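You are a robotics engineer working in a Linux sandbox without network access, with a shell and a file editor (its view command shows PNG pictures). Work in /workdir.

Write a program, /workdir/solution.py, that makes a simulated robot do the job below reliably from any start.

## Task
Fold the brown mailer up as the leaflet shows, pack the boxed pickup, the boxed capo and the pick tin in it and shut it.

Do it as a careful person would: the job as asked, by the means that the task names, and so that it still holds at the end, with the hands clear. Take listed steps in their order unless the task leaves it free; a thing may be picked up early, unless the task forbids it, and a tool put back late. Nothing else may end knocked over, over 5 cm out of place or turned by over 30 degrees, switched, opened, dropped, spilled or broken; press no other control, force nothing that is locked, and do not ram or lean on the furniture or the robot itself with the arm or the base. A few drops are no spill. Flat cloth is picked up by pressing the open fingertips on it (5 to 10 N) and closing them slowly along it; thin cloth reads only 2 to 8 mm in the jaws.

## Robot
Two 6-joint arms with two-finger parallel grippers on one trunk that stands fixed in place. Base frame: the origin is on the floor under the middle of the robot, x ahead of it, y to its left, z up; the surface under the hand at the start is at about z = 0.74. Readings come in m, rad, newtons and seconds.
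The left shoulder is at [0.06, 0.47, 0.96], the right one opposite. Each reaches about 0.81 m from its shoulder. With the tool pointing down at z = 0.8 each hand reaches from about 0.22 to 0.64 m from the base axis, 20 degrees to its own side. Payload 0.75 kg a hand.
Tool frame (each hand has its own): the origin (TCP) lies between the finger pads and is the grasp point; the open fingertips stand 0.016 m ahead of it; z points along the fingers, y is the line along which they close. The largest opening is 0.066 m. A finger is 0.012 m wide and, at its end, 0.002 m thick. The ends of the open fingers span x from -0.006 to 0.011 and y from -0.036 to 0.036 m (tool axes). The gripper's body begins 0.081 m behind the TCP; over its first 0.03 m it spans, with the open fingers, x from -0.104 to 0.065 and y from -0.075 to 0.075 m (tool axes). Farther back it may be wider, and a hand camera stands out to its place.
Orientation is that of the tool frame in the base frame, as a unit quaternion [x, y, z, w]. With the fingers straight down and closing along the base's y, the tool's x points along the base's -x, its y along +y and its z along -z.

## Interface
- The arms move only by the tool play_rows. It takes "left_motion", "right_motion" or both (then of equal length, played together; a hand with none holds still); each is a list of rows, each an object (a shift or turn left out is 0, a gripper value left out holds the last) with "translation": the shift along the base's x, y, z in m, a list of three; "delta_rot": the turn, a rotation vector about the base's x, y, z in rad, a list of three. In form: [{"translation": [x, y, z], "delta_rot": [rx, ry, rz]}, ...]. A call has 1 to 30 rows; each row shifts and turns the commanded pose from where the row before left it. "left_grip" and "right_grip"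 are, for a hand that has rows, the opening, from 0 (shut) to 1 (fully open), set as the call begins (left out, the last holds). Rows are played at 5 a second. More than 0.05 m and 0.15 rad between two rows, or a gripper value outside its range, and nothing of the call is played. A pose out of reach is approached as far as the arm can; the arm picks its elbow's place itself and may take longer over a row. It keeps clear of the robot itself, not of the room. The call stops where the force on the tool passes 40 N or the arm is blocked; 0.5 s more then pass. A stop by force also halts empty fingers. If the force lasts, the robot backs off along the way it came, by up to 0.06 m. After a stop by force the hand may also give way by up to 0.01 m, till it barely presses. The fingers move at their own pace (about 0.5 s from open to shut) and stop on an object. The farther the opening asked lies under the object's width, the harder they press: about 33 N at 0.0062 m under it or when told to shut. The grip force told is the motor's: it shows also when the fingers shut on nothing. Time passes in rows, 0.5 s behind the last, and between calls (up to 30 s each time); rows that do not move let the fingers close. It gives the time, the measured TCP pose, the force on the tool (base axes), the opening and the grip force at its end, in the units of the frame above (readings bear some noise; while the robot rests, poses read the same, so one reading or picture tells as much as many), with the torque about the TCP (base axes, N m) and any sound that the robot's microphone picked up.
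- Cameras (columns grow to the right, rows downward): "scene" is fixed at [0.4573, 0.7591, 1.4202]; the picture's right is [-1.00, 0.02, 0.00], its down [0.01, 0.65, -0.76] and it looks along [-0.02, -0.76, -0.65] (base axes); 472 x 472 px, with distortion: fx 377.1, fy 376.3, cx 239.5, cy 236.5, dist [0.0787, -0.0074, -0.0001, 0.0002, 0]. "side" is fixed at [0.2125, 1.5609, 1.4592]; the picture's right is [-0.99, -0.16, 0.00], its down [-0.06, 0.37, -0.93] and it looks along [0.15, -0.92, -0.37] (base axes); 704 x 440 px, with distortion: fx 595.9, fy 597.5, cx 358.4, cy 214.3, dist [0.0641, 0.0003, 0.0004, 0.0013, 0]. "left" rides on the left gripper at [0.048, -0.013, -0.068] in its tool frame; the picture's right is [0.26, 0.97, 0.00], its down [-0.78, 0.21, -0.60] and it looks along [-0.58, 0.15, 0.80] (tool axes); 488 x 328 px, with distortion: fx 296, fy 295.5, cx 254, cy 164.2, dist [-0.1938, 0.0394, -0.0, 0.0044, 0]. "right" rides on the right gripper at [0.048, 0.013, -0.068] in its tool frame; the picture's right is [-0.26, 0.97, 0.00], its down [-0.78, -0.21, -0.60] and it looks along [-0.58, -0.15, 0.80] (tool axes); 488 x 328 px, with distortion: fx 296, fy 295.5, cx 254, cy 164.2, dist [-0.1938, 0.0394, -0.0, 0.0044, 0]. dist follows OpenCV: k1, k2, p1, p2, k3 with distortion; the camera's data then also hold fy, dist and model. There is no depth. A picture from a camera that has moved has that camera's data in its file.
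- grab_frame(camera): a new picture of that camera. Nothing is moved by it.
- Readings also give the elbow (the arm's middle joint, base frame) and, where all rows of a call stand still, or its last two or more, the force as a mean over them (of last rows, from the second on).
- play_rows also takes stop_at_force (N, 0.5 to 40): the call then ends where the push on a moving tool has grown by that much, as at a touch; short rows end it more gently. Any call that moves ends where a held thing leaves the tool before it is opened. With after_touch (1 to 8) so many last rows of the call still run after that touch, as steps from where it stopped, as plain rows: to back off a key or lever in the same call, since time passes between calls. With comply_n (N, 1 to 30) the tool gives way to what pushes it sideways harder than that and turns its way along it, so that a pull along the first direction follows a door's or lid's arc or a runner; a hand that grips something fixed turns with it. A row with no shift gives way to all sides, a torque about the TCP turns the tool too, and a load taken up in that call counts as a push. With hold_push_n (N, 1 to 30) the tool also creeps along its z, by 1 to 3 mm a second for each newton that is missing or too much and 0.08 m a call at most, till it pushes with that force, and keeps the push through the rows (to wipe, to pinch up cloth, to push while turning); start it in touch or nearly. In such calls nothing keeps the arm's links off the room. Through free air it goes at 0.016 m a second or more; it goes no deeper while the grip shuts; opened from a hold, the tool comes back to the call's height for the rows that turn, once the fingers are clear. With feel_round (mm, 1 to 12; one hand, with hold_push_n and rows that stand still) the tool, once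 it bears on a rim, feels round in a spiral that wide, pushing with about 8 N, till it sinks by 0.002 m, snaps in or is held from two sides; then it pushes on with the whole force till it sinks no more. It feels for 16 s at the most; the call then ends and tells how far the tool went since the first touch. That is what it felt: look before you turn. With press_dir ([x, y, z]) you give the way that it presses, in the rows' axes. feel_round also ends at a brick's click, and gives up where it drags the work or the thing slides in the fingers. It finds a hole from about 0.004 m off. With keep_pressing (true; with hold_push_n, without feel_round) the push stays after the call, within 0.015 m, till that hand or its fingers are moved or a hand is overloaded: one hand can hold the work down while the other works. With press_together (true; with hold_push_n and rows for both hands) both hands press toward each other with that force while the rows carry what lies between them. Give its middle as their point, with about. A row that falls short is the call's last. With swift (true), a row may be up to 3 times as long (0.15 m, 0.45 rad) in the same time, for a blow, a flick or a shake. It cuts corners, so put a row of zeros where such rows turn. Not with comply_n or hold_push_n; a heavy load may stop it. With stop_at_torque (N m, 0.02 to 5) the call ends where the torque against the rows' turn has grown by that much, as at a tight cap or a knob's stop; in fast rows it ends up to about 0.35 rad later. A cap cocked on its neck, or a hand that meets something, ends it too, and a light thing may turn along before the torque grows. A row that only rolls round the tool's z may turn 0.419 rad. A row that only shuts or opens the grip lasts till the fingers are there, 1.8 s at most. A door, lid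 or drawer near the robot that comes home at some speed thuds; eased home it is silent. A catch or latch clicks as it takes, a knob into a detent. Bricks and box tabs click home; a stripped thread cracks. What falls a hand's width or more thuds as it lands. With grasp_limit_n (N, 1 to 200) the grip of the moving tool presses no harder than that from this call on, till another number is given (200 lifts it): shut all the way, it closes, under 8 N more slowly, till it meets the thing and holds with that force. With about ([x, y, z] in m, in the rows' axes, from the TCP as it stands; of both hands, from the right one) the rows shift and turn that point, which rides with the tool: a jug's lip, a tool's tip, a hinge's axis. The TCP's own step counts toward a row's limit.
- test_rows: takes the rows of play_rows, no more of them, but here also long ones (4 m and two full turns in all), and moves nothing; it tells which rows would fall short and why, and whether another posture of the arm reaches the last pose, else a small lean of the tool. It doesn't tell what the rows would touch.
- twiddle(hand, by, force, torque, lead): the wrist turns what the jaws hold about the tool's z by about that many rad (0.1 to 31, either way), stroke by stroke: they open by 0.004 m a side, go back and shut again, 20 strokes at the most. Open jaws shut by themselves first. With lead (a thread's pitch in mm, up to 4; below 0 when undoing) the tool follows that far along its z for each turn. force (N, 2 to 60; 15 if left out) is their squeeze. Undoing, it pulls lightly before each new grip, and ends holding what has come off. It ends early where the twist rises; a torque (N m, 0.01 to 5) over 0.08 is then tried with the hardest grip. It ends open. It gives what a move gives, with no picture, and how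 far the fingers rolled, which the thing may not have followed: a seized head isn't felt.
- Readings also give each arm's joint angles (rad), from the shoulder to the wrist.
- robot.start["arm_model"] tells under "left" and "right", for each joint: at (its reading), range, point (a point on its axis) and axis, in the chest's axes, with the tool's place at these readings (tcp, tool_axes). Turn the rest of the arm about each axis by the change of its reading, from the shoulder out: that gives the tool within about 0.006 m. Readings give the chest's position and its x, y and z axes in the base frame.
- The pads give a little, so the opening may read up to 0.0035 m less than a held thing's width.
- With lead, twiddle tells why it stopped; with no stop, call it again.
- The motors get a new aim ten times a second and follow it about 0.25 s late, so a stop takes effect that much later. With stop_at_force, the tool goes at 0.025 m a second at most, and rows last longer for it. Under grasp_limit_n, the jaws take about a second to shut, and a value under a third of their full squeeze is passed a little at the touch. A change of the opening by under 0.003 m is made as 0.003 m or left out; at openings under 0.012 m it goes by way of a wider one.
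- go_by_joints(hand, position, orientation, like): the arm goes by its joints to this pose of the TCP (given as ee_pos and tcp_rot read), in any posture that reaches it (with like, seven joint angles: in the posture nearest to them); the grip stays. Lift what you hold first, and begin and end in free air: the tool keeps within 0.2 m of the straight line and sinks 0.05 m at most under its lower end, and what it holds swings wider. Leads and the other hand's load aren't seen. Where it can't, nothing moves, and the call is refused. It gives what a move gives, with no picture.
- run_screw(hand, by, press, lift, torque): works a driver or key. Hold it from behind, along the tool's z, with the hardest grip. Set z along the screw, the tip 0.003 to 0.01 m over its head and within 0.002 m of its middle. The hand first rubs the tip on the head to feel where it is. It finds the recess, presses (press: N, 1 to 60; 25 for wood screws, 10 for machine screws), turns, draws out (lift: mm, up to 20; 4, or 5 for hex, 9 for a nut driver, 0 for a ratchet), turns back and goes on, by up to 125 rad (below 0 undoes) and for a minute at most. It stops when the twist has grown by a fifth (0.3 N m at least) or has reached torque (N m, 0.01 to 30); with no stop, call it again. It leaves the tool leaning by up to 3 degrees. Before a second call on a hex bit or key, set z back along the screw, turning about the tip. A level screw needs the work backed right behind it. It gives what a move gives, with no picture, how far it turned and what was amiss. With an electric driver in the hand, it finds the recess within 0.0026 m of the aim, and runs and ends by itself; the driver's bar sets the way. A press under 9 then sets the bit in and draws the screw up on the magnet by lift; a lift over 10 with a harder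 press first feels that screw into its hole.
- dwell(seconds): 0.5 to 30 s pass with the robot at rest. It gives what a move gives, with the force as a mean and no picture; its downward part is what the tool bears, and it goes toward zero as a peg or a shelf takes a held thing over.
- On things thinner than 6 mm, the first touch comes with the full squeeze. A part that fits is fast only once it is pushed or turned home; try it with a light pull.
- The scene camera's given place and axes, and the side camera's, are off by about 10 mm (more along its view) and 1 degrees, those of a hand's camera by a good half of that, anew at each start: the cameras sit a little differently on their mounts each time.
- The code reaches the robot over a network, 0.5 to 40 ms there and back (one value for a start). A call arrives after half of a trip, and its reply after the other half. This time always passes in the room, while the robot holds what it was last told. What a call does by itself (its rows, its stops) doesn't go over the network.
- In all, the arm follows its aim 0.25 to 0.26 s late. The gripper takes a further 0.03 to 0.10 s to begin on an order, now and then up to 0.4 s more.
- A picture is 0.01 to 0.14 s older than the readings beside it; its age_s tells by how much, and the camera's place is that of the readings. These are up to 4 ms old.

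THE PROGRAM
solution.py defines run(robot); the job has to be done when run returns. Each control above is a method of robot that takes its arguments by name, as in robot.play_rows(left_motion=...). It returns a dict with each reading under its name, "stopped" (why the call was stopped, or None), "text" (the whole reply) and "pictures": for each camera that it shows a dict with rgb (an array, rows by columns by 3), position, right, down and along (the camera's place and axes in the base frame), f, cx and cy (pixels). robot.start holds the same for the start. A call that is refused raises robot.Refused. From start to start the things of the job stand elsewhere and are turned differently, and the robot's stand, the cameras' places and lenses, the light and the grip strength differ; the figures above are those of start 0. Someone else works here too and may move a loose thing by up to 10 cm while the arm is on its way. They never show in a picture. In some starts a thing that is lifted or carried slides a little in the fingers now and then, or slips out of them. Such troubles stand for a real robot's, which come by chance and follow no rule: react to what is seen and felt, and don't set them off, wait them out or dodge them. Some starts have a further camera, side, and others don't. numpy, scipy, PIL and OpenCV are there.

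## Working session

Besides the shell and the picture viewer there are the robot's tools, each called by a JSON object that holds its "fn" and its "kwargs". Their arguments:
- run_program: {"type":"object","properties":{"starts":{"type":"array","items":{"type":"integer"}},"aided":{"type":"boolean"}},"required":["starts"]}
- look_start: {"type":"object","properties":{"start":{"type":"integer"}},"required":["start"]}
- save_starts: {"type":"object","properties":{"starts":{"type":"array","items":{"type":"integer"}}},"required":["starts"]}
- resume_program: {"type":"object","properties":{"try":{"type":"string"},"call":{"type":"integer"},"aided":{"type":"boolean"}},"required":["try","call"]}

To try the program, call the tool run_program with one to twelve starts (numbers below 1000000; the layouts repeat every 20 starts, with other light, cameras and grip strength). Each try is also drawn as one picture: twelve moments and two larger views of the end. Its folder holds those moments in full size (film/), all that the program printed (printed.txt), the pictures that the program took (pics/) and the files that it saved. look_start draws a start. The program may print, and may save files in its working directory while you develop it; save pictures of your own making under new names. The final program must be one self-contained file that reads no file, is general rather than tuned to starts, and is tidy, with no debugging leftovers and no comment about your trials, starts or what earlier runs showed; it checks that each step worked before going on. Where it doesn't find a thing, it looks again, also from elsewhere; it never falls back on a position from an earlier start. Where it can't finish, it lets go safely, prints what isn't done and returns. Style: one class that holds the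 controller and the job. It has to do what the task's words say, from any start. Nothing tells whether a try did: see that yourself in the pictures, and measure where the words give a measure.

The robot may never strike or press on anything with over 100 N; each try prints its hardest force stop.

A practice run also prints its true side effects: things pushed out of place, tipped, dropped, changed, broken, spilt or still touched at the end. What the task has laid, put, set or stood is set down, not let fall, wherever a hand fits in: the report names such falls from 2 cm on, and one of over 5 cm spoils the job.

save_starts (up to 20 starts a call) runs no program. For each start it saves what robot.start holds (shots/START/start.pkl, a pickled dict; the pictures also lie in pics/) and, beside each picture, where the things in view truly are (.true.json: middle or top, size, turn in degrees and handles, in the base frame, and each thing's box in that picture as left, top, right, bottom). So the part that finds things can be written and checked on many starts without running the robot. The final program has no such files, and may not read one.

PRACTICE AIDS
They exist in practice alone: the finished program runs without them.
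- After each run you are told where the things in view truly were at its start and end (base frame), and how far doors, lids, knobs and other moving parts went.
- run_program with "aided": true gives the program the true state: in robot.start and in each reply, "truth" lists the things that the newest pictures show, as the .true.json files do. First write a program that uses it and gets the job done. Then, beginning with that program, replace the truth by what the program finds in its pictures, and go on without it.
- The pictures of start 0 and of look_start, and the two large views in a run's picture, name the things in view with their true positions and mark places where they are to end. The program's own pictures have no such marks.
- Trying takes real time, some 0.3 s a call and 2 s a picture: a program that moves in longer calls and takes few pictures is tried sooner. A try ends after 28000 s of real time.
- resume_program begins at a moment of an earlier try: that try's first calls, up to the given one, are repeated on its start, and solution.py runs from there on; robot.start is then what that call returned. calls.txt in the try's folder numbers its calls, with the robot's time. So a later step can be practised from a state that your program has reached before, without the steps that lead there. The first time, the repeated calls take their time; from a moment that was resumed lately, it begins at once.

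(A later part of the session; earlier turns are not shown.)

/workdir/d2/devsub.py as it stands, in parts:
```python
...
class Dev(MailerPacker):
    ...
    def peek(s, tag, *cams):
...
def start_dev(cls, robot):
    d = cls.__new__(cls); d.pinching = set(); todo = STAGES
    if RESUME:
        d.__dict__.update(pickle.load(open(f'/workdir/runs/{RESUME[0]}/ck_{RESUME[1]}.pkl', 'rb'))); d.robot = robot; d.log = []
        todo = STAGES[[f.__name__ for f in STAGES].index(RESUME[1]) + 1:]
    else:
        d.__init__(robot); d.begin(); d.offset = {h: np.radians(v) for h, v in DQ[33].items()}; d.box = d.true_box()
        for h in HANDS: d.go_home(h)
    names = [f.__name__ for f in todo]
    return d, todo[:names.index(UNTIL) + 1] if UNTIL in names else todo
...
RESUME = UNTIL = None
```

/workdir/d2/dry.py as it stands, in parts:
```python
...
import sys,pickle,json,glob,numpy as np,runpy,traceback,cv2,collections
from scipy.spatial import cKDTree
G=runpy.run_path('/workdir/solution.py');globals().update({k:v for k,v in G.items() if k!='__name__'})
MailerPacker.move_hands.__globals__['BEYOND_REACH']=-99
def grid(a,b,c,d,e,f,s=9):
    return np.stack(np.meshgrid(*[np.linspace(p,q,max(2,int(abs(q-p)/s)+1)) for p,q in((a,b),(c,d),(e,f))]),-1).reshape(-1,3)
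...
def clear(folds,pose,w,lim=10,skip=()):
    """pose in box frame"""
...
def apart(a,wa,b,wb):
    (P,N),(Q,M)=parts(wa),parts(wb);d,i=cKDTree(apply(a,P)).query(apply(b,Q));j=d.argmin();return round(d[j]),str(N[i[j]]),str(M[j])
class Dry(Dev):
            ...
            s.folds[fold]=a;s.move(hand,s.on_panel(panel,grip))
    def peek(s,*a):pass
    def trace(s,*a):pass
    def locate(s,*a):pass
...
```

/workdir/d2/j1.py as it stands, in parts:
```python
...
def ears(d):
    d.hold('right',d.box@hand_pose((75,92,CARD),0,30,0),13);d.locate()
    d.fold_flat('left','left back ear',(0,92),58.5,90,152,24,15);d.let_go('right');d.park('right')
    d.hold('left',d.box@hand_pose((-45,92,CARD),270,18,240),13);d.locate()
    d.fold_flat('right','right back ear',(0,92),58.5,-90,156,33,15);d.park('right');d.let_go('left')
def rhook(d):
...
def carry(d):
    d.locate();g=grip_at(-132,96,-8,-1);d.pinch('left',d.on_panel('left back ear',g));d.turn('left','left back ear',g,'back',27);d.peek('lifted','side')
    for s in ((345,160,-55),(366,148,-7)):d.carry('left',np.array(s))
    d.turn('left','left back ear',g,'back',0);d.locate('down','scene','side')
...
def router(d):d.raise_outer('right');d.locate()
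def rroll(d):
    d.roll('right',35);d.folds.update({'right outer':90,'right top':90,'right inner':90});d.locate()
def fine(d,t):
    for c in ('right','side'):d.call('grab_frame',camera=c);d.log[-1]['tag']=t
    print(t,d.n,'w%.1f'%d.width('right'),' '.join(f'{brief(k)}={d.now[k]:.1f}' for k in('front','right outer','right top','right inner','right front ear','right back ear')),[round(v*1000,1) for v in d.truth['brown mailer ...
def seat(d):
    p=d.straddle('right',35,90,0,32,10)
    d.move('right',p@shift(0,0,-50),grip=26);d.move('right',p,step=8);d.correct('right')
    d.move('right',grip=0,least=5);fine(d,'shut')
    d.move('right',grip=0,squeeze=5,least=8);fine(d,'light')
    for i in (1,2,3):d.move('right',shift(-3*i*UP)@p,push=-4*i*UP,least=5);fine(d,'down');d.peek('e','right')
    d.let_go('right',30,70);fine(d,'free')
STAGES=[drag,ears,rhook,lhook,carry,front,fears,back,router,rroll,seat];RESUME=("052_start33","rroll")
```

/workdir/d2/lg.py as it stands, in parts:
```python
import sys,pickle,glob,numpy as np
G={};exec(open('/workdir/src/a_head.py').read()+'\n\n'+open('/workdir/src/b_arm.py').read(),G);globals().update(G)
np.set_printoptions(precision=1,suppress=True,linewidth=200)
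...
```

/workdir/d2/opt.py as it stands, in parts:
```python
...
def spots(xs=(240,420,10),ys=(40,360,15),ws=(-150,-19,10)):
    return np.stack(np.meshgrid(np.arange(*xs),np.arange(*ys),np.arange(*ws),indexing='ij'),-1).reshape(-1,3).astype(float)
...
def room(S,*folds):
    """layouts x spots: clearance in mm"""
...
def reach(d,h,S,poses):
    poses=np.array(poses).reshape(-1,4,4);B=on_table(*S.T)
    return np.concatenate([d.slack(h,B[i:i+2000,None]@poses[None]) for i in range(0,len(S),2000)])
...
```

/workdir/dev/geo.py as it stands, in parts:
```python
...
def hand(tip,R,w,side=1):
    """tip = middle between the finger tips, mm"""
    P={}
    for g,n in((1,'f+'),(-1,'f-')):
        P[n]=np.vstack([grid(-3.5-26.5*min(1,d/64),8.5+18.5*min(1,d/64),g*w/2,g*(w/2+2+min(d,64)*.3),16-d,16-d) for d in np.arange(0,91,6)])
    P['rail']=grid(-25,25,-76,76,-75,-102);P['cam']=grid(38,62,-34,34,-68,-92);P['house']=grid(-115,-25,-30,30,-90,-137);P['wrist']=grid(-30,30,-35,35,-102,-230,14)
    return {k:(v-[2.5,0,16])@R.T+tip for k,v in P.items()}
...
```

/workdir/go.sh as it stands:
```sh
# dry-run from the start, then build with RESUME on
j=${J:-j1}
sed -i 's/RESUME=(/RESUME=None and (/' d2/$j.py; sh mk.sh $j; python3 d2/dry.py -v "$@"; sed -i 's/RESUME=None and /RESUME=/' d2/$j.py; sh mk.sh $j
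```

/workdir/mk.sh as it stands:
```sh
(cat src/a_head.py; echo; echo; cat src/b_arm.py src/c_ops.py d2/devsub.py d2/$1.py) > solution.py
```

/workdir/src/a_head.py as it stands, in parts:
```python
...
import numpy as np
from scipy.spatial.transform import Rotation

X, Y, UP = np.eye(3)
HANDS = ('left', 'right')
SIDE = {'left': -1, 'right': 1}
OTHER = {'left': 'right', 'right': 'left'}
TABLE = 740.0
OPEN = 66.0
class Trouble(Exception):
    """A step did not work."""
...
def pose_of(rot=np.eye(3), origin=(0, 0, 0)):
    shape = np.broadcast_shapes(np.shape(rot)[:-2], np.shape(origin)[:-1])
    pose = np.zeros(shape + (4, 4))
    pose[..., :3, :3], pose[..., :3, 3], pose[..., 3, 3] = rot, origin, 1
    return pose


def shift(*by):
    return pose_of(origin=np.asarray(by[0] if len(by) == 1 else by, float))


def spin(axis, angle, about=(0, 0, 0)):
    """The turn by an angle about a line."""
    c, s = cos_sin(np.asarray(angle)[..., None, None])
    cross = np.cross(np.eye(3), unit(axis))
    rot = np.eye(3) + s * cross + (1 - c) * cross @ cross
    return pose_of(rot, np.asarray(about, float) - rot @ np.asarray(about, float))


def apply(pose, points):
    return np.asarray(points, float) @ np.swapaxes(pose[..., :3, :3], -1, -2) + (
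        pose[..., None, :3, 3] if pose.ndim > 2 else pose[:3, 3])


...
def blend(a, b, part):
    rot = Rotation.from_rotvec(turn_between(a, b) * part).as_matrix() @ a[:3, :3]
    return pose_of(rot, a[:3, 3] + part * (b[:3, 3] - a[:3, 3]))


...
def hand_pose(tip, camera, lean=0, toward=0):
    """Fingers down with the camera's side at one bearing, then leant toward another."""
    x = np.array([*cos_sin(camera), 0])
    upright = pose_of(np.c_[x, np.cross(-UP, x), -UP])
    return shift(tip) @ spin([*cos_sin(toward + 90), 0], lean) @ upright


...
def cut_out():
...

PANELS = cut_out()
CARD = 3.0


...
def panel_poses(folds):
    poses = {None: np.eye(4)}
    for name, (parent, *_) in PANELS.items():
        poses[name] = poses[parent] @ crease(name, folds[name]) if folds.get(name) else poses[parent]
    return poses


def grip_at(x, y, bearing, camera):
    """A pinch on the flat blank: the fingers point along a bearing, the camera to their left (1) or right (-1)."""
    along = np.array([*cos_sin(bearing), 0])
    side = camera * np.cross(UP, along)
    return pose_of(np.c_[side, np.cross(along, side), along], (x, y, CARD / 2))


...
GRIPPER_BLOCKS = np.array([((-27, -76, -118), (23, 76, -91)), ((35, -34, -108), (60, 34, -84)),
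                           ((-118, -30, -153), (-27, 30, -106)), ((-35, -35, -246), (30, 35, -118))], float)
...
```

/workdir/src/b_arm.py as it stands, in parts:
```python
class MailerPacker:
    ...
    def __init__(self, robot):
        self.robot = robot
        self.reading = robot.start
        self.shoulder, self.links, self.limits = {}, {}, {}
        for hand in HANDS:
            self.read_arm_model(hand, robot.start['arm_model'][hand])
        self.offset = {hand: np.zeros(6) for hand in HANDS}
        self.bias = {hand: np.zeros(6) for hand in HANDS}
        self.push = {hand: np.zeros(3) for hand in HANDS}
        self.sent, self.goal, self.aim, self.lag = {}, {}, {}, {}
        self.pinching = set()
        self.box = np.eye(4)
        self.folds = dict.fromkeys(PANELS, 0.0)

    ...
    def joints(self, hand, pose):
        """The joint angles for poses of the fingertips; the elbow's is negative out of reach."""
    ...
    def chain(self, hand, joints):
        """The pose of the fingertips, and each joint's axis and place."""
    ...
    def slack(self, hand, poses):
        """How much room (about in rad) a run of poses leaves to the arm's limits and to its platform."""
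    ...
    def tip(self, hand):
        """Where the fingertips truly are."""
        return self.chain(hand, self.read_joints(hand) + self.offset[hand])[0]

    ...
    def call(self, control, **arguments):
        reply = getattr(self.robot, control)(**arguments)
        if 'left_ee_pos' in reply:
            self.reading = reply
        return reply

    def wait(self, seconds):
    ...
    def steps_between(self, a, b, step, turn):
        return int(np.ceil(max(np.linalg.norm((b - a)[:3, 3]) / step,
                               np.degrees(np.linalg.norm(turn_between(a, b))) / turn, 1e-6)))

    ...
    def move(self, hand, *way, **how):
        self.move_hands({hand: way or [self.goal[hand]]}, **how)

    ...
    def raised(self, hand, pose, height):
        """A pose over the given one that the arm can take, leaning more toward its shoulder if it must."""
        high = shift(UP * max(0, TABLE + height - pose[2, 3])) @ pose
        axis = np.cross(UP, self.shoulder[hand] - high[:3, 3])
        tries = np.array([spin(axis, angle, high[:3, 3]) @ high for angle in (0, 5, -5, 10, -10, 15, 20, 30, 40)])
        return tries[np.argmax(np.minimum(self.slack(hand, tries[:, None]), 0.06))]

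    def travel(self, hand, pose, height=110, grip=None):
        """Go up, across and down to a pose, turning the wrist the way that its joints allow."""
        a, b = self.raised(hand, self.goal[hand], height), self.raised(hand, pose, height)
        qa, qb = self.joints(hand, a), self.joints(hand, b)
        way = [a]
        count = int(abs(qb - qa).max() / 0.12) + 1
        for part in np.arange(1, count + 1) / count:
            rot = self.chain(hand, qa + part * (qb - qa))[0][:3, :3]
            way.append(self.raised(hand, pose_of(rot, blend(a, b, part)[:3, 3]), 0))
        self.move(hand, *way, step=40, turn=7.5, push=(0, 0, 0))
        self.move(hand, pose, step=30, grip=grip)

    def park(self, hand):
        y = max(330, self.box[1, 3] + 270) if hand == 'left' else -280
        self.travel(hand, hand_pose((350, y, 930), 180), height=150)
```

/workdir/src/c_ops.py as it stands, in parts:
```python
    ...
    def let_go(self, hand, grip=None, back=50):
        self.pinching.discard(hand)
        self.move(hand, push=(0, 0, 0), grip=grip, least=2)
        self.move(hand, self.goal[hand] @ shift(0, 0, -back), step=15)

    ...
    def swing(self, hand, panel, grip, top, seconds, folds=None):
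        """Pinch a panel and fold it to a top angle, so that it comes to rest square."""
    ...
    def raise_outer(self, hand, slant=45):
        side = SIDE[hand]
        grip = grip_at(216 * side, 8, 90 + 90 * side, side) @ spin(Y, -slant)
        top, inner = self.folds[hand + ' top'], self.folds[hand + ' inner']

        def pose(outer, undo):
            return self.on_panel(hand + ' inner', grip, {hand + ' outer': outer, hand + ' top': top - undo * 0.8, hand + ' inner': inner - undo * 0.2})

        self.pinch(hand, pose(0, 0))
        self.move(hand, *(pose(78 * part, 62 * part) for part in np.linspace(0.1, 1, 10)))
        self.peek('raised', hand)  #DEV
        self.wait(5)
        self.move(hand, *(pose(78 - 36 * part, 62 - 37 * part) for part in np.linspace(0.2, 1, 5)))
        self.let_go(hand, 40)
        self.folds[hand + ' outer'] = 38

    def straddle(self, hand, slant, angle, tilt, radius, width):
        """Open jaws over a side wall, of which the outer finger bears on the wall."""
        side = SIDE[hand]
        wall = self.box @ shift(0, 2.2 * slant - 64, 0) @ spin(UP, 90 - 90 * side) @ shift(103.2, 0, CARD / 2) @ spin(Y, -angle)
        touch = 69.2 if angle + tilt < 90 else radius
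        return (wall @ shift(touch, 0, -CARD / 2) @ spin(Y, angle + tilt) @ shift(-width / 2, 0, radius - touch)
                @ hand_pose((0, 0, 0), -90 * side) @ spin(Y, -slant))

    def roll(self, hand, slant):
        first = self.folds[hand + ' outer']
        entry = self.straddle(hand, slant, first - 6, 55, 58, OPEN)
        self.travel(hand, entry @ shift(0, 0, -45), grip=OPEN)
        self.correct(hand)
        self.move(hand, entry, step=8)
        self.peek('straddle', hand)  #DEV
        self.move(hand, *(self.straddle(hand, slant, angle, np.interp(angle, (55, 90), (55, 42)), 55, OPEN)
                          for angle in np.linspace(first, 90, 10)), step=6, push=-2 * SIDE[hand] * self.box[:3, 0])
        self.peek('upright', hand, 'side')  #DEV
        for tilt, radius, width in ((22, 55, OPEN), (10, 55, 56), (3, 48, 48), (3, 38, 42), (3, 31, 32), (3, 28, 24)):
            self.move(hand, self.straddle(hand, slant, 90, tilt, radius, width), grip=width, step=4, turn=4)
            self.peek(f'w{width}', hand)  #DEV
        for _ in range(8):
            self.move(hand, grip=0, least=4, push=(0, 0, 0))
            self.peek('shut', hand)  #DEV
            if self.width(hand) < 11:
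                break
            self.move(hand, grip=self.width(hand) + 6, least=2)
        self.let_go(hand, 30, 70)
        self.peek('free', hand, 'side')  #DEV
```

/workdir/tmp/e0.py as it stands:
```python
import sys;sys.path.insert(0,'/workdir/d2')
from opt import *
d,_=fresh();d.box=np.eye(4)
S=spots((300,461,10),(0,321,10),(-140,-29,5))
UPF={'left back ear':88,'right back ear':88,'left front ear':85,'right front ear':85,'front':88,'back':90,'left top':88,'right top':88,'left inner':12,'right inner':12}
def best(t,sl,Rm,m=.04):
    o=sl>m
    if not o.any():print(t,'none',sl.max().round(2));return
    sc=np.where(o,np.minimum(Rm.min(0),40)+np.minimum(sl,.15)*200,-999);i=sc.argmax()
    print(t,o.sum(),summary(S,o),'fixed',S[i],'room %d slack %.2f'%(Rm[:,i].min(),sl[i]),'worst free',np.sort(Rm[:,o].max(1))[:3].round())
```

{"fn": "resume_program", "kwargs": {"try": "052_start33", "call": 408, "aided": true}}

```text
start 33: the program ran to its end; ended at 598 s after 26 calls; force stops 0; side effects: order box left back ear is still touched; picture: runs/056_start33/film.png
truly, at the start (base frame, m): brown mailer middle [0.318, 0.037, 0.741], turned -68.0 degrees; boxed pickup middle [0.357, -0.29, 0.76], turned -87.0 degrees; brown mailer inside top [0.321, 0.038, 0.743], turned -68.0 degrees; boxed capo middle [0.511, -0.283, 0.758], turned -87.0 degrees; pick tin middle [0.434, -0.286, 0.757], turned -87.0 degrees; brown mailer back wall middle [0.407, 0.073, 0.741], turned to -0.0 degrees (shut 90.0, open 0.0); brown mailer front wall middle [0.229, 0.001, 0.741], turned to 0.0 degrees (shut 90.0, open 0.0); brown mailer right outer wall middle [0.369, -0.091, 0.741], turned to 0.0 degrees (shut 90.0, open 0.0); brown mailer right back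 ear middle [0.453, -0.046, 0.741], turned to 0.0 degrees (shut 90.0, open 0.0); brown mailer left back ear middle [0.358, 0.19, 0.741], turned to 0.0 degrees (shut 90.0, open 0.0); brown mailer left outer wall middle [0.266, 0.165, 0.741], turned to 0.0 degrees (shut 90.0, open 0.0); brown mailer lid middle [0.495, 0.108, 0.741], turned to -0.0 degrees (shut 90.0, open 0.0); brown mailer right wall top middle [0.383, -0.126, 0.741], turned to 0.0 degrees (shut 90.0, open 0.0); brown mailer right front ear middle [0.277, -0.117, 0.741], turned to -0.0 degrees (shut 90.0, open 0.0); red goods board middle [0.432, -0.287, 0.744], turned -87.0 degrees; brown mailer left front ear middle [0.182, 0.12, 0.741], turned to -0.0 degrees (shut 90.0, open 0.0)
truly, at the end (base frame, m): brown mailer middle [0.392, 0.166, 0.741], turned -51.0 degrees; boxed pickup middle [0.357, -0.29, 0.76], turned -87.0 degrees; brown mailer inside top [0.395, 0.168, 0.743], turned -51.0 degrees; boxed capo middle [0.511, -0.283, 0.758], turned -87.0 degrees; pick tin middle [0.434, -0.286, 0.757], turned -87.0 degrees; brown mailer left back ear middle [0.355, 0.264, 0.774], turned to 90.2 degrees (shut 90.0, open 0.0); brown mailer right wall top middle [0.455, 0.088, 0.811], turned to 80.2 degrees (shut 90.0, open 0.0); brown mailer left outer wall middle [0.306, 0.273, 0.742], turned to 0.7 degrees (shut 90.0, open 0.0); brown mailer right front ear middle [0.428, 0.066, 0.776], turned to 89.5 degrees (shut 90.0, open 0.0); brown mailer right inner wall middle [0.453, 0.09, 0.778], turned to 99.1 degrees (shut 90.0, open 0.0); brown mailer right outer wall middle [0.457, 0.085, 0.776], turned to 89.7 degrees (shut 90.0, open 0.0); brown mailer left inner wall middle [0.288, 0.295, 0.783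], turned to 10.7 degrees (shut 90.0, open 0.0); brown mailer left wall top middle [0.284, 0.3, 0.746], turned to 89.9 degrees (shut 90.0, open 0.0); brown mailer left front ear middle [0.259, 0.221, 0.774], turned to -13.1 degrees (shut 90.0, open 0.0); brown mailer right lid wing middle [0.512, 0.111, 0.871], turned to 0.1 degrees (shut 90.0, open 0.0); brown mailer left lid wing middle [0.364, 0.295, 0.871], turned to 0.0 degrees (shut 90.0, open 0.0)
truly, parts that move: brown mailer back wall turns from 90 (shut) to 0 (open) degrees: -0 at the start, -0 to 91.1 on the way, 91.1 at the end; brown mailer front wall turns from 90 (shut) to 0 (open) degrees: 0 at the start, 0 to 0 on the way, 0 at the end; brown mailer right outer wall turns from 90 (shut) to 0 (open) degrees: 0 at the start, 0 to 90 on the way, 89.7 at the end; brown mailer right back ear turns from 90 (shut) to 0 (open) degrees: 0 at the start, 0 to 0 on the way, 0 at the end; brown mailer left back ear turns from 90 (shut) to 0 (open) degrees: 0 at the start, 0 to 90.4 on the way, 90.2 at the end; brown mailer left outer wall turns from 90 (shut) to 0 (open) degrees: 0 at the start, 0 to 0.7 on the way, 0.7 at the end; brown mailer lid turns from 90 (shut) to 0 (open) degrees: -0 at the start, -0 to -0 on the way, -0 at the end; brown mailer right wall top turns from 90 (shut) to 0 (open) degrees: 0 at the start, 0 to 80.2 on the way, 80.2 at the end
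shut 414 w8.2 F=81.0 RO=90.0 RT=69.2 RI=110.8 RFE=89.6 RBE=89.6 [426.0, 64.0, 777.0]
light 417 w8.8 F=81.0 RO=90.0 RT=69.4 RI=110.6 RFE=89.6 RBE=89.6 [426.0, 64.0, 777.0]
down 420 w9.0 F=81.0 RO=90.0 RT=70.1 RI=110.0 RFE=89.6 RBE=89.6 [426.0, 64.0, 777.0]
421 e: box[0. 0. 0.]  w9.0 e[-0. -2. -2.]
down 424 w9.4 F=81.0 RO=89.8 RT=79.1 RI=101.2 RFE=89.5 RBE=89.6 [426.0, 64.0, 777.0]
425 e: box[ 1. -1.  0.] RT=79 RI=101 w9.4 e[  0.  -7. -13.]
SOUND 426 heard: click, click
down 428 w9.0 F=81.0 RO=89.7 RT=80.2 RI=100.1 RFE=89.6 RBE=89.6 [427.0, 65.0, 776.0]
429 e: box[ 1. -1.  0.]  w9.0 e[  0. -10. -17.]
free 433 w30.0 F=81.0 RO=89.7 RT=80.2 RI=99.1 RFE=89.5 RBE=89.6 [428.0, 66.0, 776.0]
CHECK seat 434 t=598 [392. 166. -51.] B=91 F=81 RO=90 RBE=90 LBE=90 RT=80 RFE=90 LFE=-13 LI=11 LT=90 RI=99
```

```bash
cd /workdir; python3 - <<'E'
s=open('src/c_ops.py').read()
a=s.index("        self.peek('upright'")
s=s[:a]+'''        self.peek('upright', hand)  #DEV
        for tilt, radius, width in ((22, 55, OPEN), (10, 55, 56), (3, 48, 48), (3, 38, 42), (3, 33, 32), (0, 31, 22)):
            self.move(hand, self.straddle(hand, slant, 90, tilt, radius, width), grip=width, step=4, turn=4)
        self.peek('rolled', hand)  #DEV
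        self.latch(hand, self.straddle(hand, slant, 90, 0, 31, 10))
        self.folds.update({hand + ' outer': 90, hand + ' top': 90, hand + ' inner': 90})

    def latch(self, hand, pose):
        """Squeeze the inner wall home in pulses, for its tabs drag on the floor; then wipe it down until they click."""
        self.clicks = 0
        for _ in range(8):
            self.move(hand, pose, grip=0, least=5, push=(0, 0, 0))
            self.peek('shut', hand)  #DEV
            if self.width(hand) < 9.5:
                break
            self.move(hand, grip=self.width(hand) + 6, least=2)
        else:
            raise Trouble('the inner wall did not come home')
        self.move(hand, grip=0, squeeze=5, least=4)
        height = self.tip(hand)[2, 3]
        for force in np.arange(4, 18, 1.5):
            self.move(hand, push=-force * UP, least=2)
            self.peek(f'f{force}', hand)  #DEV
            if height - self.tip(hand)[2, 3] > (5 if self.clicks else 12):
                break
        self.move(hand, push=(0, 0, 0), least=2)
        self.move(hand, grip=0, least=2)
        self.pinching.add(hand)
        self.peek('latched', hand)  #DEV
'''
open('src/c_ops.py','w').write(s)
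s=open('src/b_arm.py').read()
s=s.replace("""            self.reading = reply
""","""            self.reading = reply
        self.clicks += reply['text'].count('click')
""").replace("        self.pinching = set()\n","        self.pinching, self.clicks = set(), 0\n");open('src/b_arm.py','w').write(s)
s=open('d2/devsub.py').read()
s=s.replace("d.pinching = set();","d.pinching = set(); d.clicks = 0;");open('d2/devsub.py','w').write(s)
E
cat > tmp/e23.py <<'E'
exec(open('/workdir/tmp/e0.py').read())
S=spots((300,441,10),(120,261,10),(-150,-29,5))
F0={**UPF,'front':84,'back':84,'left front ear':-12,'right front ear':90,'right outer':90,'right top':90,'right inner':90}
Rm=room(S,F0);d.folds.update(F0)
H=d.straddle('right',35,90,0,27,10);s2=reach(d,'right',S,[H]);best('hold',s2,Rm)
for b,c in itertools.product((90,100,110,120),(1,-1)):
    g=grip_at(-139,-106,b,c)
    P=[panel_poses({**F0,'left front ear':a})['left front ear']@g for a in (-12,30,70,110,150)]
    sl=reach(d,'left',S,[P[0]@shift(0,0,-40)]+P)
    ap=min(apart(H,10,p,2) for p in P);cl={}
    for a,p in zip((-12,30,70,110,150),P):
        for k,v in clear({**F0,'left front ear':a},p,2,skip=('left front ear',)).items():cl[k]=min(v,cl.get(k,99))
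    best(f'b{b} c{c} {ap} {cl}',np.minimum(sl,s2),Rm)
d.folds['left front ear']=86
for sl_ in (20,25,30):
    P=[d.straddle('left',sl_,*a) for a in((32,55,58,66),(55,55,55,66),(90,42,55,66),(90,10,55,56),(90,0,25,10))]
    best(f'roll{sl_} {min(apart(H,10,p,60) for p in P)} {[clear(F0,p,40,skip=[k for k in PANELS if "left" in k and "wing" not in k]) for p in P]}',np.minimum(reach(d,'left',S,P),s2),Rm)
for sl_ in (45,-45):
    g=grip_at(-216,8,0,-1)@spin(Y,-sl_)
    P=[panel_poses({**F0,'left outer':o,'left top':90-u*.8,'left inner':12-u*.2})['left inner']@g for o,u in((0,0),(39,31),(78,62))]
    best(f'raise{sl_} {min(apart(H,10,p,2) for p in P)}',np.minimum(reach(d,'left',S,[P[0]@shift(0,0,-40)]+P),s2),Rm)
E
sh mk.sh j1; python3 tmp/e23.py
```

```text
hold 1634 x:300..440 y:120..220 w:-120..-30 fixed [320. 150. -85.] room 42 slack 0.18 worst free [ 75.  96. 103.]
b90 c1 (23, 'rail', 'cam') {'f-:LI': 9, 'f+:F': 1} 1092 x:300..440 y:120..220 w:-85..-30 fixed [430. 150. -65.] room 39 slack 0.13 worst free [72. 92. 93.]
b90 c-1 (15, 'rail', 'house') {'f+:LI': 6, 'house:LW': 0, 'house:L': 0, 'house:T': 4, 'f-:F': 3} 598 x:300..440 y:120..210 w:-120..-70 fixed [ 370.  150. -100.] room 41 slack 0.16 worst free [ 75.  96. 103.]
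b100 c1 (30, 'rail', 'house') {'f+:F': 0} 1144 x:300..440 y:120..220 w:-90..-30 fixed [430. 150. -70.] room 38 slack 0.14 worst free [72. 93. 95.]
b100 c-1 (32, 'rail', 'house') {'f-:F': 1} 496 x:320..440 y:120..200 w:-120..-75 fixed [ 370.  150. -100.] room 41 slack 0.16 worst free [ 75.  96. 103.]
b110 c1 (10, 'rail', 'house') {'f-:F': 7, 'f+:F': 0} 90 x:400..440 y:120..180 w:-80..-40 fixed [430. 150. -70.] room 38 slack 0.14 worst free [56. 78. 86.]
b110 c-1 (46, 'rail', 'rail') {'f-:F': 0, 'f+:F': 9} 367 x:320..440 y:120..180 w:-120..-75 fixed [410. 140. -95.] room 36 slack 0.15 worst free [ 66.  85. 102.]
b120 c1 (3, 'rail', 'house') {'f+:F': 0} 42 x:370..440 y:120..160 w:-120..-85 fixed [430. 140. -95.] room 39 slack 0.10 worst free [50. 61. 75.]
b120 c-1 (43, 'rail', 'rail') {'f+:F': 3, 'f-:F': 0} none 0.02
roll20 (47, 'rail', 'rail') [{}, {}, {}, {}, {'f-:F': 7}] 405 x:310..440 y:120..200 w:-120..-80 fixed [340. 150. -90.] room 40 slack 0.17 worst free [ 75.  96. 103.]
roll25 (45, 'rail', 'rail') [{}, {}, {}, {}, {'f-:F': 10}] 258 x:320..440 y:120..180 w:-120..-85 fixed [390. 150. -90.] room 43 slack 0.15 worst free [ 66.  86. 102.]
roll30 (42, 'rail', 'rail') [{}, {}, {}, {}, {}] 54 x:380..440 y:120..160 w:-115..-90 fixed [430. 140. -95.] room 39 slack 0.10 worst free [49. 60. 69.]
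raise45 (16, 'rail', 'rail') 501 x:320..440 y:120..190 w:-110..-40 fixed [360. 150. -95.] room 42 slack 0.20 worst free [ 74.  96. 103.]
raise-45 (64, 'house', 'rail') 1299 x:300..440 y:120..220 w:-110..-30 fixed [320. 150. -85.] room 42 slack 0.18 worst free [ 75.  96. 103.]
```

```bash
cd /workdir; python3 - <<'E'
s=open('d2/j1.py').read()
a=s.index("def rroll(d):")
s=s[:a]+"""def rroll(d):
    d.roll('right',35);d.locate()
def lear(d):
    d.let_go('left',30);d.park('left');d.locate();d.carry('right',np.array([378,150,-98]));d.locate('L','scene','side')
    d.swing('left','left front ear',grip_at(-139,-106,102,-1),152,8,{'front':86});d.locate()
def louter(d):d.raise_outer('left',35);d.locate()
def lroll(d):
    d.roll('left',25);d.locate()
    for h in HANDS:d.let_go(h,30,70);d.park(h)
    d.locate('box','scene','side')
STAGES=[drag,ears,rhook,lhook,carry,front,fears,back,router,rroll,lear,louter,lroll];RESUME=("050_start33","router")
"""
open('d2/j1.py','w').write(s)
s=open('d2/dry.py').read()
s=s.replace("    def peek(s,*a):pass","    def latch(s,h,p):s.move(h,p,shift(-8*UP)@p,grip=9)\n    def peek(s,*a):pass")
open('d2/dry.py','w').write(s)
E
sh go.sh rroll lear louter lroll
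```

```text
rroll:38 roll r  (30, 'rail', 'rail') f-:RO=0 f-:RT=0 f+:RI=0 f-:RI=0 f-:RBE=1 f-:RFE=0 cam:F=4 f+:RBE=2
lear:40 let_go l slack 0.01  
lear:40 park~ l   rail:T=7 f+:LW=2 house:T=9
lear:41 swing l   f-:LI=7 f+:LFE=0 f-:LFE=0 f+:LI=7 house:LW=0 house:L=0 house:T=2 f-:F=2
louter:42 raise_outer l  (21, 'rail', 'rail') f+:LI=0
lroll:44 roll~ l   house:T=0 house:L=3 house:LW=9
    [-75.  -9.  67.] [-0.61 -1.16  2.12 -0.82  0.1   0.25] plat 99
lroll:44 roll l slack -0.00 (34, 'rail', 'rail') f+:LO=0 f+:LT=0 f-:LI=0 f+:LI=0 f+:LFE=0 f+:LBE=7 house:T=7 house:L=7 house:LW=7 f-:F=7 f-:LBE=7
lroll:45 let_go l   f-:F=7 house:L=7 f+:LFE=8 house:LW=7
lroll:45 let_go r   cam:F=3 cam:RFE=6 cam:RO=2 cam:RT=9 cam:RI=9 f-:RFE=8
calls 397
```

```bash
cd /workdir; python3 - <<'E'
s=open('d2/j1.py').read()
s=s.replace("[378,150,-98]","[405,152,-72]").replace("grip_at(-139,-106,102,-1)","grip_at(-139,-106,98,1)").replace("def louter(d):d.raise_outer","def louter(d):d.carry('right',np.array([400,150,-101]));d.locate();d.raise_outer").replace("d.roll('left',25)","d.roll('left',27)").replace("d.let_go('left',30);d.park('left');d.locate();d.carry('right'","d.let_go('left',30,80);d.travel('left',hand_pose((290,400,900),150));d.locate();d.carry('right'")
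open('d2/j1.py','w').write(s)
E
sh go.sh lear louter lroll
```

```text
lear:40 let_go l slack 0.01  
lear:40 travel~ l   house:T=5
lear:41 swing l  (31, 'house', 'rail') f+:LI=3 f+:LFE=0 f-:LI=8 f+:F=0
louter:42 raise_outer~ l  (15, 'house', 'wrist') 
louter:42 raise_outer l  (15, 'rail', 'rail') f+:LI=0
lroll:44 roll~ l   house:T=0 house:L=8
lroll:44 roll l slack 0.01 (34, 'rail', 'rail') f+:LO=0 f+:LT=0 f-:LI=0 f+:LI=0 f+:LFE=0 f+:LBE=3 house:T=8 house:L=8 house:LW=8 f-:F=9 f-:LBE=3
lroll:45 let_go l   f-:F=9 house:L=8 f+:LFE=8 house:LW=8
lroll:45 let_go r   cam:F=3 cam:RFE=6 cam:RO=2 cam:RT=9 cam:RI=9 f-:RFE=8
calls 398
```

```bash
cd /workdir; python3 - <<'E'
s=open('src/a_head.py').read()
s=s.replace("from scipy.spatial.transform","from scipy.spatial import cKDTree\nfrom scipy.spatial.transform")
s=s.replace('''PANELS = cut_out()
CARD = 3.0
''','''def grid(low, high, step):
    axes = [np.linspace(a, b, int(np.ceil((b - a) / step)) + 1) for a, b in zip(low, high)]
    return np.stack(np.meshgrid(*axes), -1).reshape(-1, len(axes))


def fill(outline):
    """Points spread over a panel."""
    outline = np.array(outline, np.float32)
    inside = [p for p in grid(outline.min(0), outline.max(0), 9) if cv2.pointPolygonTest(outline, p, True) > -2]
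    return np.c_[inside, np.full(len(inside), CARD / 2)]


CARD = 3.0
PANELS = cut_out()
PANEL_POINTS = {name: fill(panel[3]) for name, panel in PANELS.items()}
''')
s+='''
GRIPPER_BODY = np.vstack([grid(*block, 18) for block in GRIPPER_BLOCKS])
CLEARANCE = 24


def gripper_points(width):
    fingers = [(x * (6 + back / 3), side * (width / 2 + outer * back * 0.3), -back)
               for back in range(0, 73, 12) for x in (-1, 1) for side in (-1, 1) for outer in (0, 1)]
    return np.vstack([GRIPPER_BODY, fingers])
'''
open('src/a_head.py','w').write(s)
s=open('src/b_arm.py').read()
a=s.index("    def travel(");b=s.index("    def park(")
s=s[:a]+'''    def route(self, hand, a, b, end):
        """Poses from here to an end by way of two others, turning the wrist the way that its joints allow."""
        qa, qb = self.joints(hand, a), self.joints(hand, b)
        count = max(int(abs(qb - qa).max() / 0.12) + 1, self.steps_between(a, b, 40, 90))
        across = [self.raised(hand, pose_of(self.chain(hand, qa + part * (qb - qa))[0][:3, :3], blend(a, b, part)[:3, 3]), 0)
                  for part in np.arange(1, count + 1) / count]
        return np.array([blend(self.goal[hand], a, part) for part in (0, 0.3, 0.6, 1)] + across
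                        + [blend(b, end, part) for part in (0.4, 0.7, 1)])

    def obstacles(self, hand):
        """The standing panels of the mailer, and the other hand."""
        poses, other = panel_poses(self.folds), OTHER[hand]
        card = np.vstack([apply(self.box @ poses[name], points) for name, points in PANEL_POINTS.items()])
        return cKDTree(np.vstack([card[card[:, 2] > TABLE + 12], apply(self.goal[other], gripper_points(self.width(other)))]))

    def crowding(self, hand, poses, obstacles, width):
        """How much nearer to things and to the arm's limits a route comes than its two ends make necessary."""
        points = apply(poses, gripper_points(width))
        room = np.minimum(obstacles.query(points, distance_upper_bound=CLEARANCE)[0].min(1), CLEARANCE)
        room = np.minimum(room, points[:, :len(GRIPPER_BODY), 2].min(1) - TABLE)
        gone = np.cumsum(np.r_[0, np.linalg.norm(np.diff(points[:, 0], axis=0), axis=1)]) / 4
        short = 0
        for have, enough in ((room, CLEARANCE), (self.slack(hand, poses[:, None]) * 250, 12)):
            need = np.minimum(np.minimum(have[0] + gone, have[-1] + gone[-1] - gone), enough)
            short += (np.maximum(need - have - 2, 0) ** 2).sum()
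        return short

    def travel(self, hand, pose, height=110, grip=None):
        """Go up, across and down to a pose, by a way round the mailer and the other hand."""
        corners = self.raised(hand, self.goal[hand], height), self.raised(hand, pose, height)
        obstacles, width = self.obstacles(hand), max(self.width(hand), grip or 0)
        random, detour, least = np.random.default_rng(0), np.zeros((2, 6)), np.inf
        trial = detour
        for _ in range(160):
            trial[:, 2] = np.maximum(trial[:, 2], 0)
            poses = self.route(hand, *(pose_of(Rotation.from_rotvec(by[3:] / 200).as_matrix() @ corner[:3, :3], corner[:3, 3] + by[:3])
                                       for corner, by in zip(corners, trial)), pose)
            crowding = self.crowding(hand, poses, obstacles, width)
            if crowding + (trial ** 2).sum() / 2000 < least:
                least, detour, way = crowding + (trial ** 2).sum() / 2000, trial, poses
                if crowding < 4:
                    break
            trial = detour + random.normal(0, random.choice((12, 30)), (2, 6)) * (random.random((2, 6)) < 0.5)
        self.move(hand, *way[1:-3], step=40, turn=7.5, push=(0, 0, 0))
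        self.move(hand, pose, step=30, grip=grip)

'''+s[b:]
open('src/b_arm.py','w').write(s)
s=open('d2/dry.py').read()
s=s.replace("def grid(a,b,c,d,e,f,s=9)","def grid6(a,b,c,d,e,f,s=9)").replace("grid(-","grid6(-").replace("grid(38","grid6(38")
open('d2/dry.py','w').write(s)
s=open('d2/j1.py').read()
s=s.replace("d.travel('left',hand_pose((290,400,900),150))","d.park('left')")
open('d2/j1.py','w').write(s)
E
time sh go.sh '~' louter
```

```text
rhook:9 hold~ r  (7, 'rail', 'house') 
rhook:10 fold_flat~ l  (19, 'rail', 'house') 
louter:42 raise_outer~ l  (22, 'house', 'wrist') 
louter:42 raise_outer l  (15, 'rail', 'rail') f+:LI=0
calls 399
real	0m2.943s
user	0m3.099s
sys	0m0.048s
```

```bash
cd /workdir; sed -i 's/pose(78 \* part, 62 \* part) for part in np.linspace(0.1, 1, 10)))/pose(73 * part, 62 * part) for part in np.linspace(0.1, 1, 10)), push=-side * self.box[:3, 0])/; s/pose(78 - 36 \* part, 62 - 37 \* part) for part in np.linspace(0.2, 1, 5)))/pose(73 - 31 * part, 62 - 37 * part) for part in np.linspace(0.2, 1, 5)), push=(0, 0, 0))/' src/c_ops.py; sed -i "s/d.fold_flat('right','right back ear',(0,92),58.5,-90,156,33,15);d.park('right');d.let_go('left')/&;d.park('left')/" d2/j1.py; sh go.sh outer rhook
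```

```text
router:36 raise_outer r  (33, 'rail', 'rail') rail:F=5 f+:RI=0 f-:RI=0
louter:42 raise_outer~ l  (22, 'house', 'wrist') 
louter:42 raise_outer l  (31, 'rail', 'rail') f+:LI=0
calls 401
```

{"fn": "resume_program", "kwargs": {"try": "050_start33", "call": 374, "aided": true}}

```text
start 33: the program ran to its end; ended at 698 s after 112 calls; force stops 0; side effects: order box right side is still touched; order box right inner is still touched; order box left inner is still touched; picture: runs/057_start33/film.png
truly, at the start (base frame, m): brown mailer middle [0.318, 0.037, 0.741], turned -68.0 degrees; boxed pickup middle [0.357, -0.29, 0.76], turned -87.0 degrees; brown mailer inside top [0.321, 0.038, 0.743], turned -68.0 degrees; boxed capo middle [0.511, -0.283, 0.758], turned -87.0 degrees; pick tin middle [0.434, -0.286, 0.757], turned -87.0 degrees; brown mailer back wall middle [0.407, 0.073, 0.741], turned to -0.0 degrees (shut 90.0, open 0.0); brown mailer front wall middle [0.229, 0.001, 0.741], turned to 0.0 degrees (shut 90.0, open 0.0); brown mailer right outer wall middle [0.369, -0.091, 0.741], turned to 0.0 degrees (shut 90.0, open 0.0); brown mailer right back ear middle [0.453, -0.046, 0.741], turned to 0.0 degrees (shut 90.0, open 0.0); brown mailer left back ear middle [0.358, 0.19, 0.741], turned to 0.0 degrees (shut 90.0, open 0.0); brown mailer left outer wall middle [0.266, 0.165, 0.741], turned to 0.0 degrees (shut 90.0, open 0.0); brown mailer lid middle [0.495, 0.108, 0.741], turned to -0.0 degrees (shut 90.0, open 0.0); brown mailer right wall top middle [0.383, -0.126, 0.741], turned to 0.0 degrees (shut 90.0, open 0.0); brown mailer right front ear middle [0.277, -0.117, 0.741], turned to -0.0 degrees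 (shut 90.0, open 0.0); red goods board middle [0.432, -0.287, 0.744], turned -87.0 degrees; brown mailer left front ear middle [0.182, 0.12, 0.741], turned to -0.0 degrees (shut 90.0, open 0.0)
truly, at the end (base frame, m): brown mailer middle [0.403, 0.148, 0.742], turned -101.0 degrees; boxed pickup middle [0.357, -0.29, 0.76], turned -87.0 degrees; brown mailer inside top [0.407, 0.147, 0.743], turned -101.0 degrees; boxed capo middle [0.511, -0.283, 0.758], turned -87.0 degrees; pick tin middle [0.434, -0.286, 0.757], turned -87.0 degrees; brown mailer right inner wall middle [0.385, 0.053, 0.777], turned to 95.8 degrees (shut 90.0, open 0.0); brown mailer right outer wall middle [0.383, 0.047, 0.776], turned to 90.3 degrees (shut 90.0, open 0.0); brown mailer left inner wall middle [0.42, 0.231, 0.778], turned to 61.5 degrees (shut 90.0, open 0.0); brown mailer left wall top middle [0.423, 0.247, 0.81], turned to 97.8 degrees (shut 90.0, open 0.0); brown mailer left outer wall middle [0.423, 0.25, 0.776], turned to 89.1 degrees (shut 90.0, open 0.0); brown mailer left front ear middle [0.388, 0.253, 0.776], turned to 89.5 degrees (shut 90.0, open 0.0); brown mailer right wall top middle [0.384, 0.05, 0.811], turned to 84.7 degrees (shut 90.0, open 0.0); brown mailer right front ear middle [0.349, 0.057, 0.776], turned to 89.8 degrees (shut 90.0, open 0.0); brown mailer front wall middle [0.342, 0.16, 0.776], turned to 87.8 degrees (shut 90.0, open 0.0); brown mailer left lid wing middle [0.487, 0.251, 0.871], turned to 0.0 degrees (shut 90.0, open 0.0); brown mailer right lid wing middle [0.441, 0.02, 0.871], turned to 0.1 degrees (shut 90.0, open 0.0)
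truly, parts that move: brown mailer back wall turns from 90 (shut) to 0 (open) degrees: -0 at the start, -0 to 90.8 on the way, 90 at the end; brown mailer front wall turns from 90 (shut) to 0 (open) degrees: 0 at the start, 0 to 87.9 on the way, 87.8 at the end; brown mailer right outer wall turns from 90 (shut) to 0 (open) degrees: 0 at the start, 0 to 90.3 on the way, 90.3 at the end; brown mailer right back ear turns from 90 (shut) to 0 (open) degrees: 0 at the start, 0 to 92 on the way, 89.9 at the end; brown mailer left back ear turns from 90 (shut) to 0 (open) degrees: 0 at the start, 0 to 92.1 on the way, 89.5 at the end; brown mailer left outer wall turns from 90 (shut) to 0 (open) degrees: 0 at the start, 0 to 90.4 on the way, 89.1 at the end; brown mailer lid turns from 90 (shut) to 0 (open) degrees: -0 at the start, -0.5 to -0 on the way, -0.5 at the end; brown mailer right wall top turns from 90 (shut) to 0 (open) degrees: 0 at the start, 0 to 99.4 on the way, 84.7 at the end
379 straddle: box[ 0.  0. -0.] RT=99 RI=12 w66.0 e[ 1. -1. -5.]
381 upright: box[-0.  1. -0.] tilt2 RO=87 RT=80 RFE=94 w66.0 e[ 3. -1. -3.]
389 rolled: box[-5.  2. -0.] RO=89 LBE=92 RT=89 RFE=90 RI=76 w21.6 e[-5.  1.  1.]
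391 shut: box[-4.  2. -0.] RBE=90 RT=80 RI=88 w17.0 e[-8. -1.  1.]
394 shut: box[-2.  1.  1.] RT=70 RI=110 w8.2 e[-2.  1.  2.]
SOUND 396 heard: click, click
397 f4.0: box[-1.  1. -0.] RT=82 RI=99 w9.2 e[-1. -2. -3.]
399 f5.5: box[-1.  1. -0.]  w9.4 e[-1. -3. -6.]
402 latched: box[0. 2. 1.] tilt1  w8.4 e[-1. -1. -2.]
403 at: box[0. 2. 1.] tilt1 
CHECK rroll 404 t=583 [393. 163. -51.] B=91 F=81 RO=90 RBE=90 LBE=90 RT=82 RFE=90 LFE=-13 LI=11 LT=90 RI=99
409 at: box[-0.  3.  0.] tilt2 F=88
412 L: box[ 0. -3.  0.] tilt1 
418 pinch: box[-0.  0.  0.] tilt1  w1.8 e[3. 0. 4.]
420 top: box[7. 4. 0.] tilt2 LFE=144 w2.0 e[1. 6. 5.]
425 free: box[2. 2. 0.] tilt2 LFE=84 w24.8 e[3. 1. 5.]
426 at: box[2. 2. 0.] tilt2 
CHECK lear 427 t=624 [404. 150. -72.] B=90 F=87 RO=90 RBE=90 LBE=90 RT=82 RFE=90 LFE=84 LI=11 LT=90 RI=98
429 at: box[-2. -4.  1.] tilt1 
435 pinch: box[-0.  1. -1.] tilt1 LI=9 LT=92 w1.8 e[0. 0. 1.]
437 raised: box[ 1.  3. -1.] tilt1 LO=71 LFE=88 LI=3 LT=39 w1.8 e[-1.  0.  1.]
442 at: box[ 1.  3. -1.] tilt1 LO=39 LFE=86 LI=8 LT=68
CHECK louter 443 t=652 [ 400.  151. -101.] B=90 F=87 RO=90 RBE=90 LBE=90 LO=39 RT=84 RFE=90 LFE=86 LI=8 LT=68 RI=96
448 straddle: box[-1. -0.  0.] tilt1 LI=11 LT=93 w65.8 e[-1.  2.  1.]
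450 upright: box[-1.  1.  0.] tilt1 LO=90 LFE=90 LT=82 w66.0 e[-3.  2.  0.]
458 rolled: box[2. 4. 0.] LI=60 LT=100 w22.4 e[3. 4. 4.]
460 shut: box[2. 1. 0.] LI=65 LT=97 w20.2 e[6. 2. 4.]
463 shut: box[2. 2. 0.] LI=68 LT=94 w19.6 e[7. 2. 4.]
466 shut: box[2. 2. 0.] LI=73 LT=92 w19.0 e[6. 2. 4.]
469 shut: box[2. 4. 0.] LI=77 LT=88 w18.0 e[6. 3. 5.]
472 shut: box[2. 4. 0.] LI=82 LT=85 w17.2 e[6. 2. 4.]
475 shut: box[2. 4. 0.] LI=70 LT=93 w19.2 e[7. 2. 5.]
478 shut: box[2. 4. 0.] LI=63 LT=98 w19.8 e[7. 4. 6.]
481 shut: box[2. 4. 0.] LI=68 LT=95 w19.2 e[7. 4. 6.]
TROUBLE 482 the inner wall did not come home ['lroll', 'roll', 'latch']
486 end: box[2. 4. 0.] LI=62 LT=98 w25.2 e[7. 2. 5.] w8.4 e[ 5.  4. -8.]
```

```bash
cd /workdir; python3 - <<'E'
s=open('src/c_ops.py').read()
a=s.index("        for _ in range(8):\n            self.move(hand, pose, grip=0");b=s.index("        self.move(hand, grip=0, squeeze=5")
s=s[:a]+'''        rocked = spin(self.box[:3, 1], 7 * SIDE[hand], pose[:3, 3]) @ pose
        for _ in range(10):
            self.move(hand, pose, grip=0, least=3, push=(0, 0, 0))
            self.peek('shut', hand)  #DEV
            if self.width(hand) < 9.5:
                break
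            if self.width(hand) > 14:
                self.move(hand, rocked, turn=3)
                self.peek('rock', hand)  #DEV
            self.move(hand, grip=0, squeeze=5, least=3)
            self.move(hand, pose, turn=3)
            self.peek('light', hand)  #DEV
        else:
            raise Trouble('the inner wall did not come home')
'''+s[b:]
s=s.replace("self.latch(hand, self.straddle(hand, slant, 90, 0, 31, 10))","self.latch(hand, self.straddle(hand, slant, 90, 0, 30, 14))")
open('src/c_ops.py','w').write(s)
s=open('d2/j1.py').read()
s=s.replace('("050_start33","router")','("057_start33","louter")');open('d2/j1.py','w').write(s)
E
sh mk.sh j1
```

```text
(no output)
```

{"fn": "resume_program", "kwargs": {"try": "057_start33", "call": 443, "aided": true}}

```text
start 33: the program ran to its end; ended at 709 s after 55 calls; force stops 0; side effects: none; picture: runs/058_start33/film.png
truly, at the start (base frame, m): brown mailer middle [0.318, 0.037, 0.741], turned -68.0 degrees; boxed pickup middle [0.357, -0.29, 0.76], turned -87.0 degrees; brown mailer inside top [0.321, 0.038, 0.743], turned -68.0 degrees; boxed capo middle [0.511, -0.283, 0.758], turned -87.0 degrees; pick tin middle [0.434, -0.286, 0.757], turned -87.0 degrees; brown mailer back wall middle [0.407, 0.073, 0.741], turned to -0.0 degrees (shut 90.0, open 0.0); brown mailer front wall middle [0.229, 0.001, 0.741], turned to 0.0 degrees (shut 90.0, open 0.0); brown mailer right outer wall middle [0.369, -0.091, 0.741], turned to 0.0 degrees (shut 90.0, open 0.0); brown mailer right back ear middle [0.453, -0.046, 0.741], turned to 0.0 degrees (shut 90.0, open 0.0); brown mailer left back ear middle [0.358, 0.19, 0.741], turned to 0.0 degrees (shut 90.0, open 0.0);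 brown mailer left outer wall middle [0.266, 0.165, 0.741], turned to 0.0 degrees (shut 90.0, open 0.0); brown mailer lid middle [0.495, 0.108, 0.741], turned to -0.0 degrees (shut 90.0, open 0.0); brown mailer right wall top middle [0.383, -0.126, 0.741], turned to 0.0 degrees (shut 90.0, open 0.0); brown mailer right front ear middle [0.277, -0.117, 0.741], turned to -0.0 degrees (shut 90.0, open 0.0); red goods board middle [0.432, -0.287, 0.744], turned -87.0 degrees; brown mailer left front ear middle [0.182, 0.12, 0.741], turned to -0.0 degrees (shut 90.0, open 0.0)
truly, at the end (base frame, m): brown mailer middle [0.401, 0.149, 0.741], turned -101.0 degrees; boxed pickup middle [0.357, -0.29, 0.76], turned -87.0 degrees; brown mailer inside top [0.405, 0.148, 0.743], turned -101.0 degrees; boxed capo middle [0.511, -0.283, 0.758], turned -87.0 degrees; pick tin middle [0.434, -0.286, 0.757], turned -87.0 degrees; red goods board middle [0.432, -0.287, 0.744], turned -87.0 degrees; brown mailer left lid wing middle [0.484, 0.253, 0.871], turned to 0.0 degrees (shut 90.0, open 0.0); brown mailer left wall top middle [0.42, 0.248, 0.811], turned to 80.6 degrees (shut 90.0, open 0.0); brown mailer left front ear middle [0.386, 0.254, 0.775], turned to 89.6 degrees (shut 90.0, open 0.0); brown mailer left outer wall middle [0.42, 0.251, 0.776], turned to 89.7 degrees (shut 90.0, open 0.0); brown mailer left inner wall middle [0.419, 0.244, 0.778], turned to 98.8 degrees (shut 90.0, open 0.0); brown mailer left back ear middle [0.453, 0.241, 0.775], turned to 89.6 degrees (shut 90.0, open 0.0); brown mailer tuck flap middle [0.462, 0.137, 0.961], turned to 0.1 degrees (shut 90.0, open 0.0); orange jack plug middle [0.602, -0.246, 0.756], turned -179.0 degrees; brown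 mailer front wall middle [0.34, 0.161, 0.776], turned to 89.0 degrees (shut 90.0, open 0.0); brown mailer lid middle [0.462, 0.137, 0.87], turned to -0.5 degrees (shut 90.0, open 0.0)
truly, parts that move: brown mailer back wall turns from 90 (shut) to 0 (open) degrees: -0 at the start, -0 to 90.8 on the way, 89.9 at the end; brown mailer front wall turns from 90 (shut) to 0 (open) degrees: 0 at the start, 0 to 89 on the way, 89 at the end; brown mailer right outer wall turns from 90 (shut) to 0 (open) degrees: 0 at the start, 0 to 90.3 on the way, 89.6 at the end; brown mailer right back ear turns from 90 (shut) to 0 (open) degrees: 0 at the start, 0 to 92 on the way, 89.5 at the end; brown mailer left back ear turns from 90 (shut) to 0 (open) degrees: 0 at the start, 0 to 92.1 on the way, 89.6 at the end; brown mailer left outer wall turns from 90 (shut) to 0 (open) degrees: 0 at the start, 0 to 90.4 on the way, 89.7 at the end; brown mailer lid turns from 90 (shut) to 0 (open) degrees: -0 at the start, -0.5 to -0 on the way, -0.5 at the end; brown mailer right wall top turns from 90 (shut) to 0 (open) degrees: 0 at the start, 0 to 99.4 on the way, 85.1 at the end
448 straddle: box[-1. -0.  0.] tilt1 LI=11 LT=92 w65.8 e[-0.  2.  1.]
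450 upright: box[-0.  1.  0.] tilt1 LO=90 LFE=90 LT=82 w66.0 e[-3.  2.  0.]
458 rolled: box[3. 4. 0.] LI=60 LT=100 w22.6 e[3. 4. 4.]
460 shut: box[2. 4. 0.] LI=63 LT=98 w20.6 e[6. 3. 5.]
462 rock: box[2. 2. 0.] LI=86 LT=82 w16.0 e[2. 3. 6.]
465 light: box[2. 2. 0.]  w17.2 e[3. 3. 5.]
467 shut: box[2. 2. 0.] LI=91 LT=78 w16.0 e[3. 3. 5.]
469 rock: box[2. 2. 0.] LI=108 LT=72 w9.2 e[-0.  3.  5.]
SOUND 470 heard: click, click
472 light: box[2. 0. 0.] LI=100 LT=80 w9.2 e[-1.  1.  2.]
474 shut: box[2. 1. 0.]  w8.4 e[-1.  1.  2.]
477 f4.0: box[2. 1. 0.]  w9.2 e[-1.  1.  2.]
479 f5.5: box[2. 0. 0.]  w9.2 e[-1. -2. -2.]
481 f7.0: box[1. 0. 0.]  w9.2 e[-1. -2. -2.]
483 f8.5: box[ 1. -1.  0.]  w9.2 e[-1. -4. -4.]
486 latched: box[1. 0. 0.]  w8.4 e[-1. -2. -3.]
487 at: box[1. 0. 0.] 
497 box: box[1. 1. 0.] 
CHECK lroll 498 t=709 [ 401.  149. -101.] B=90 F=89 RO=90 RBE=90 LBE=90 LO=90 RT=85 RFE=90 LFE=90 LI=99 LT=81 RI=94
```

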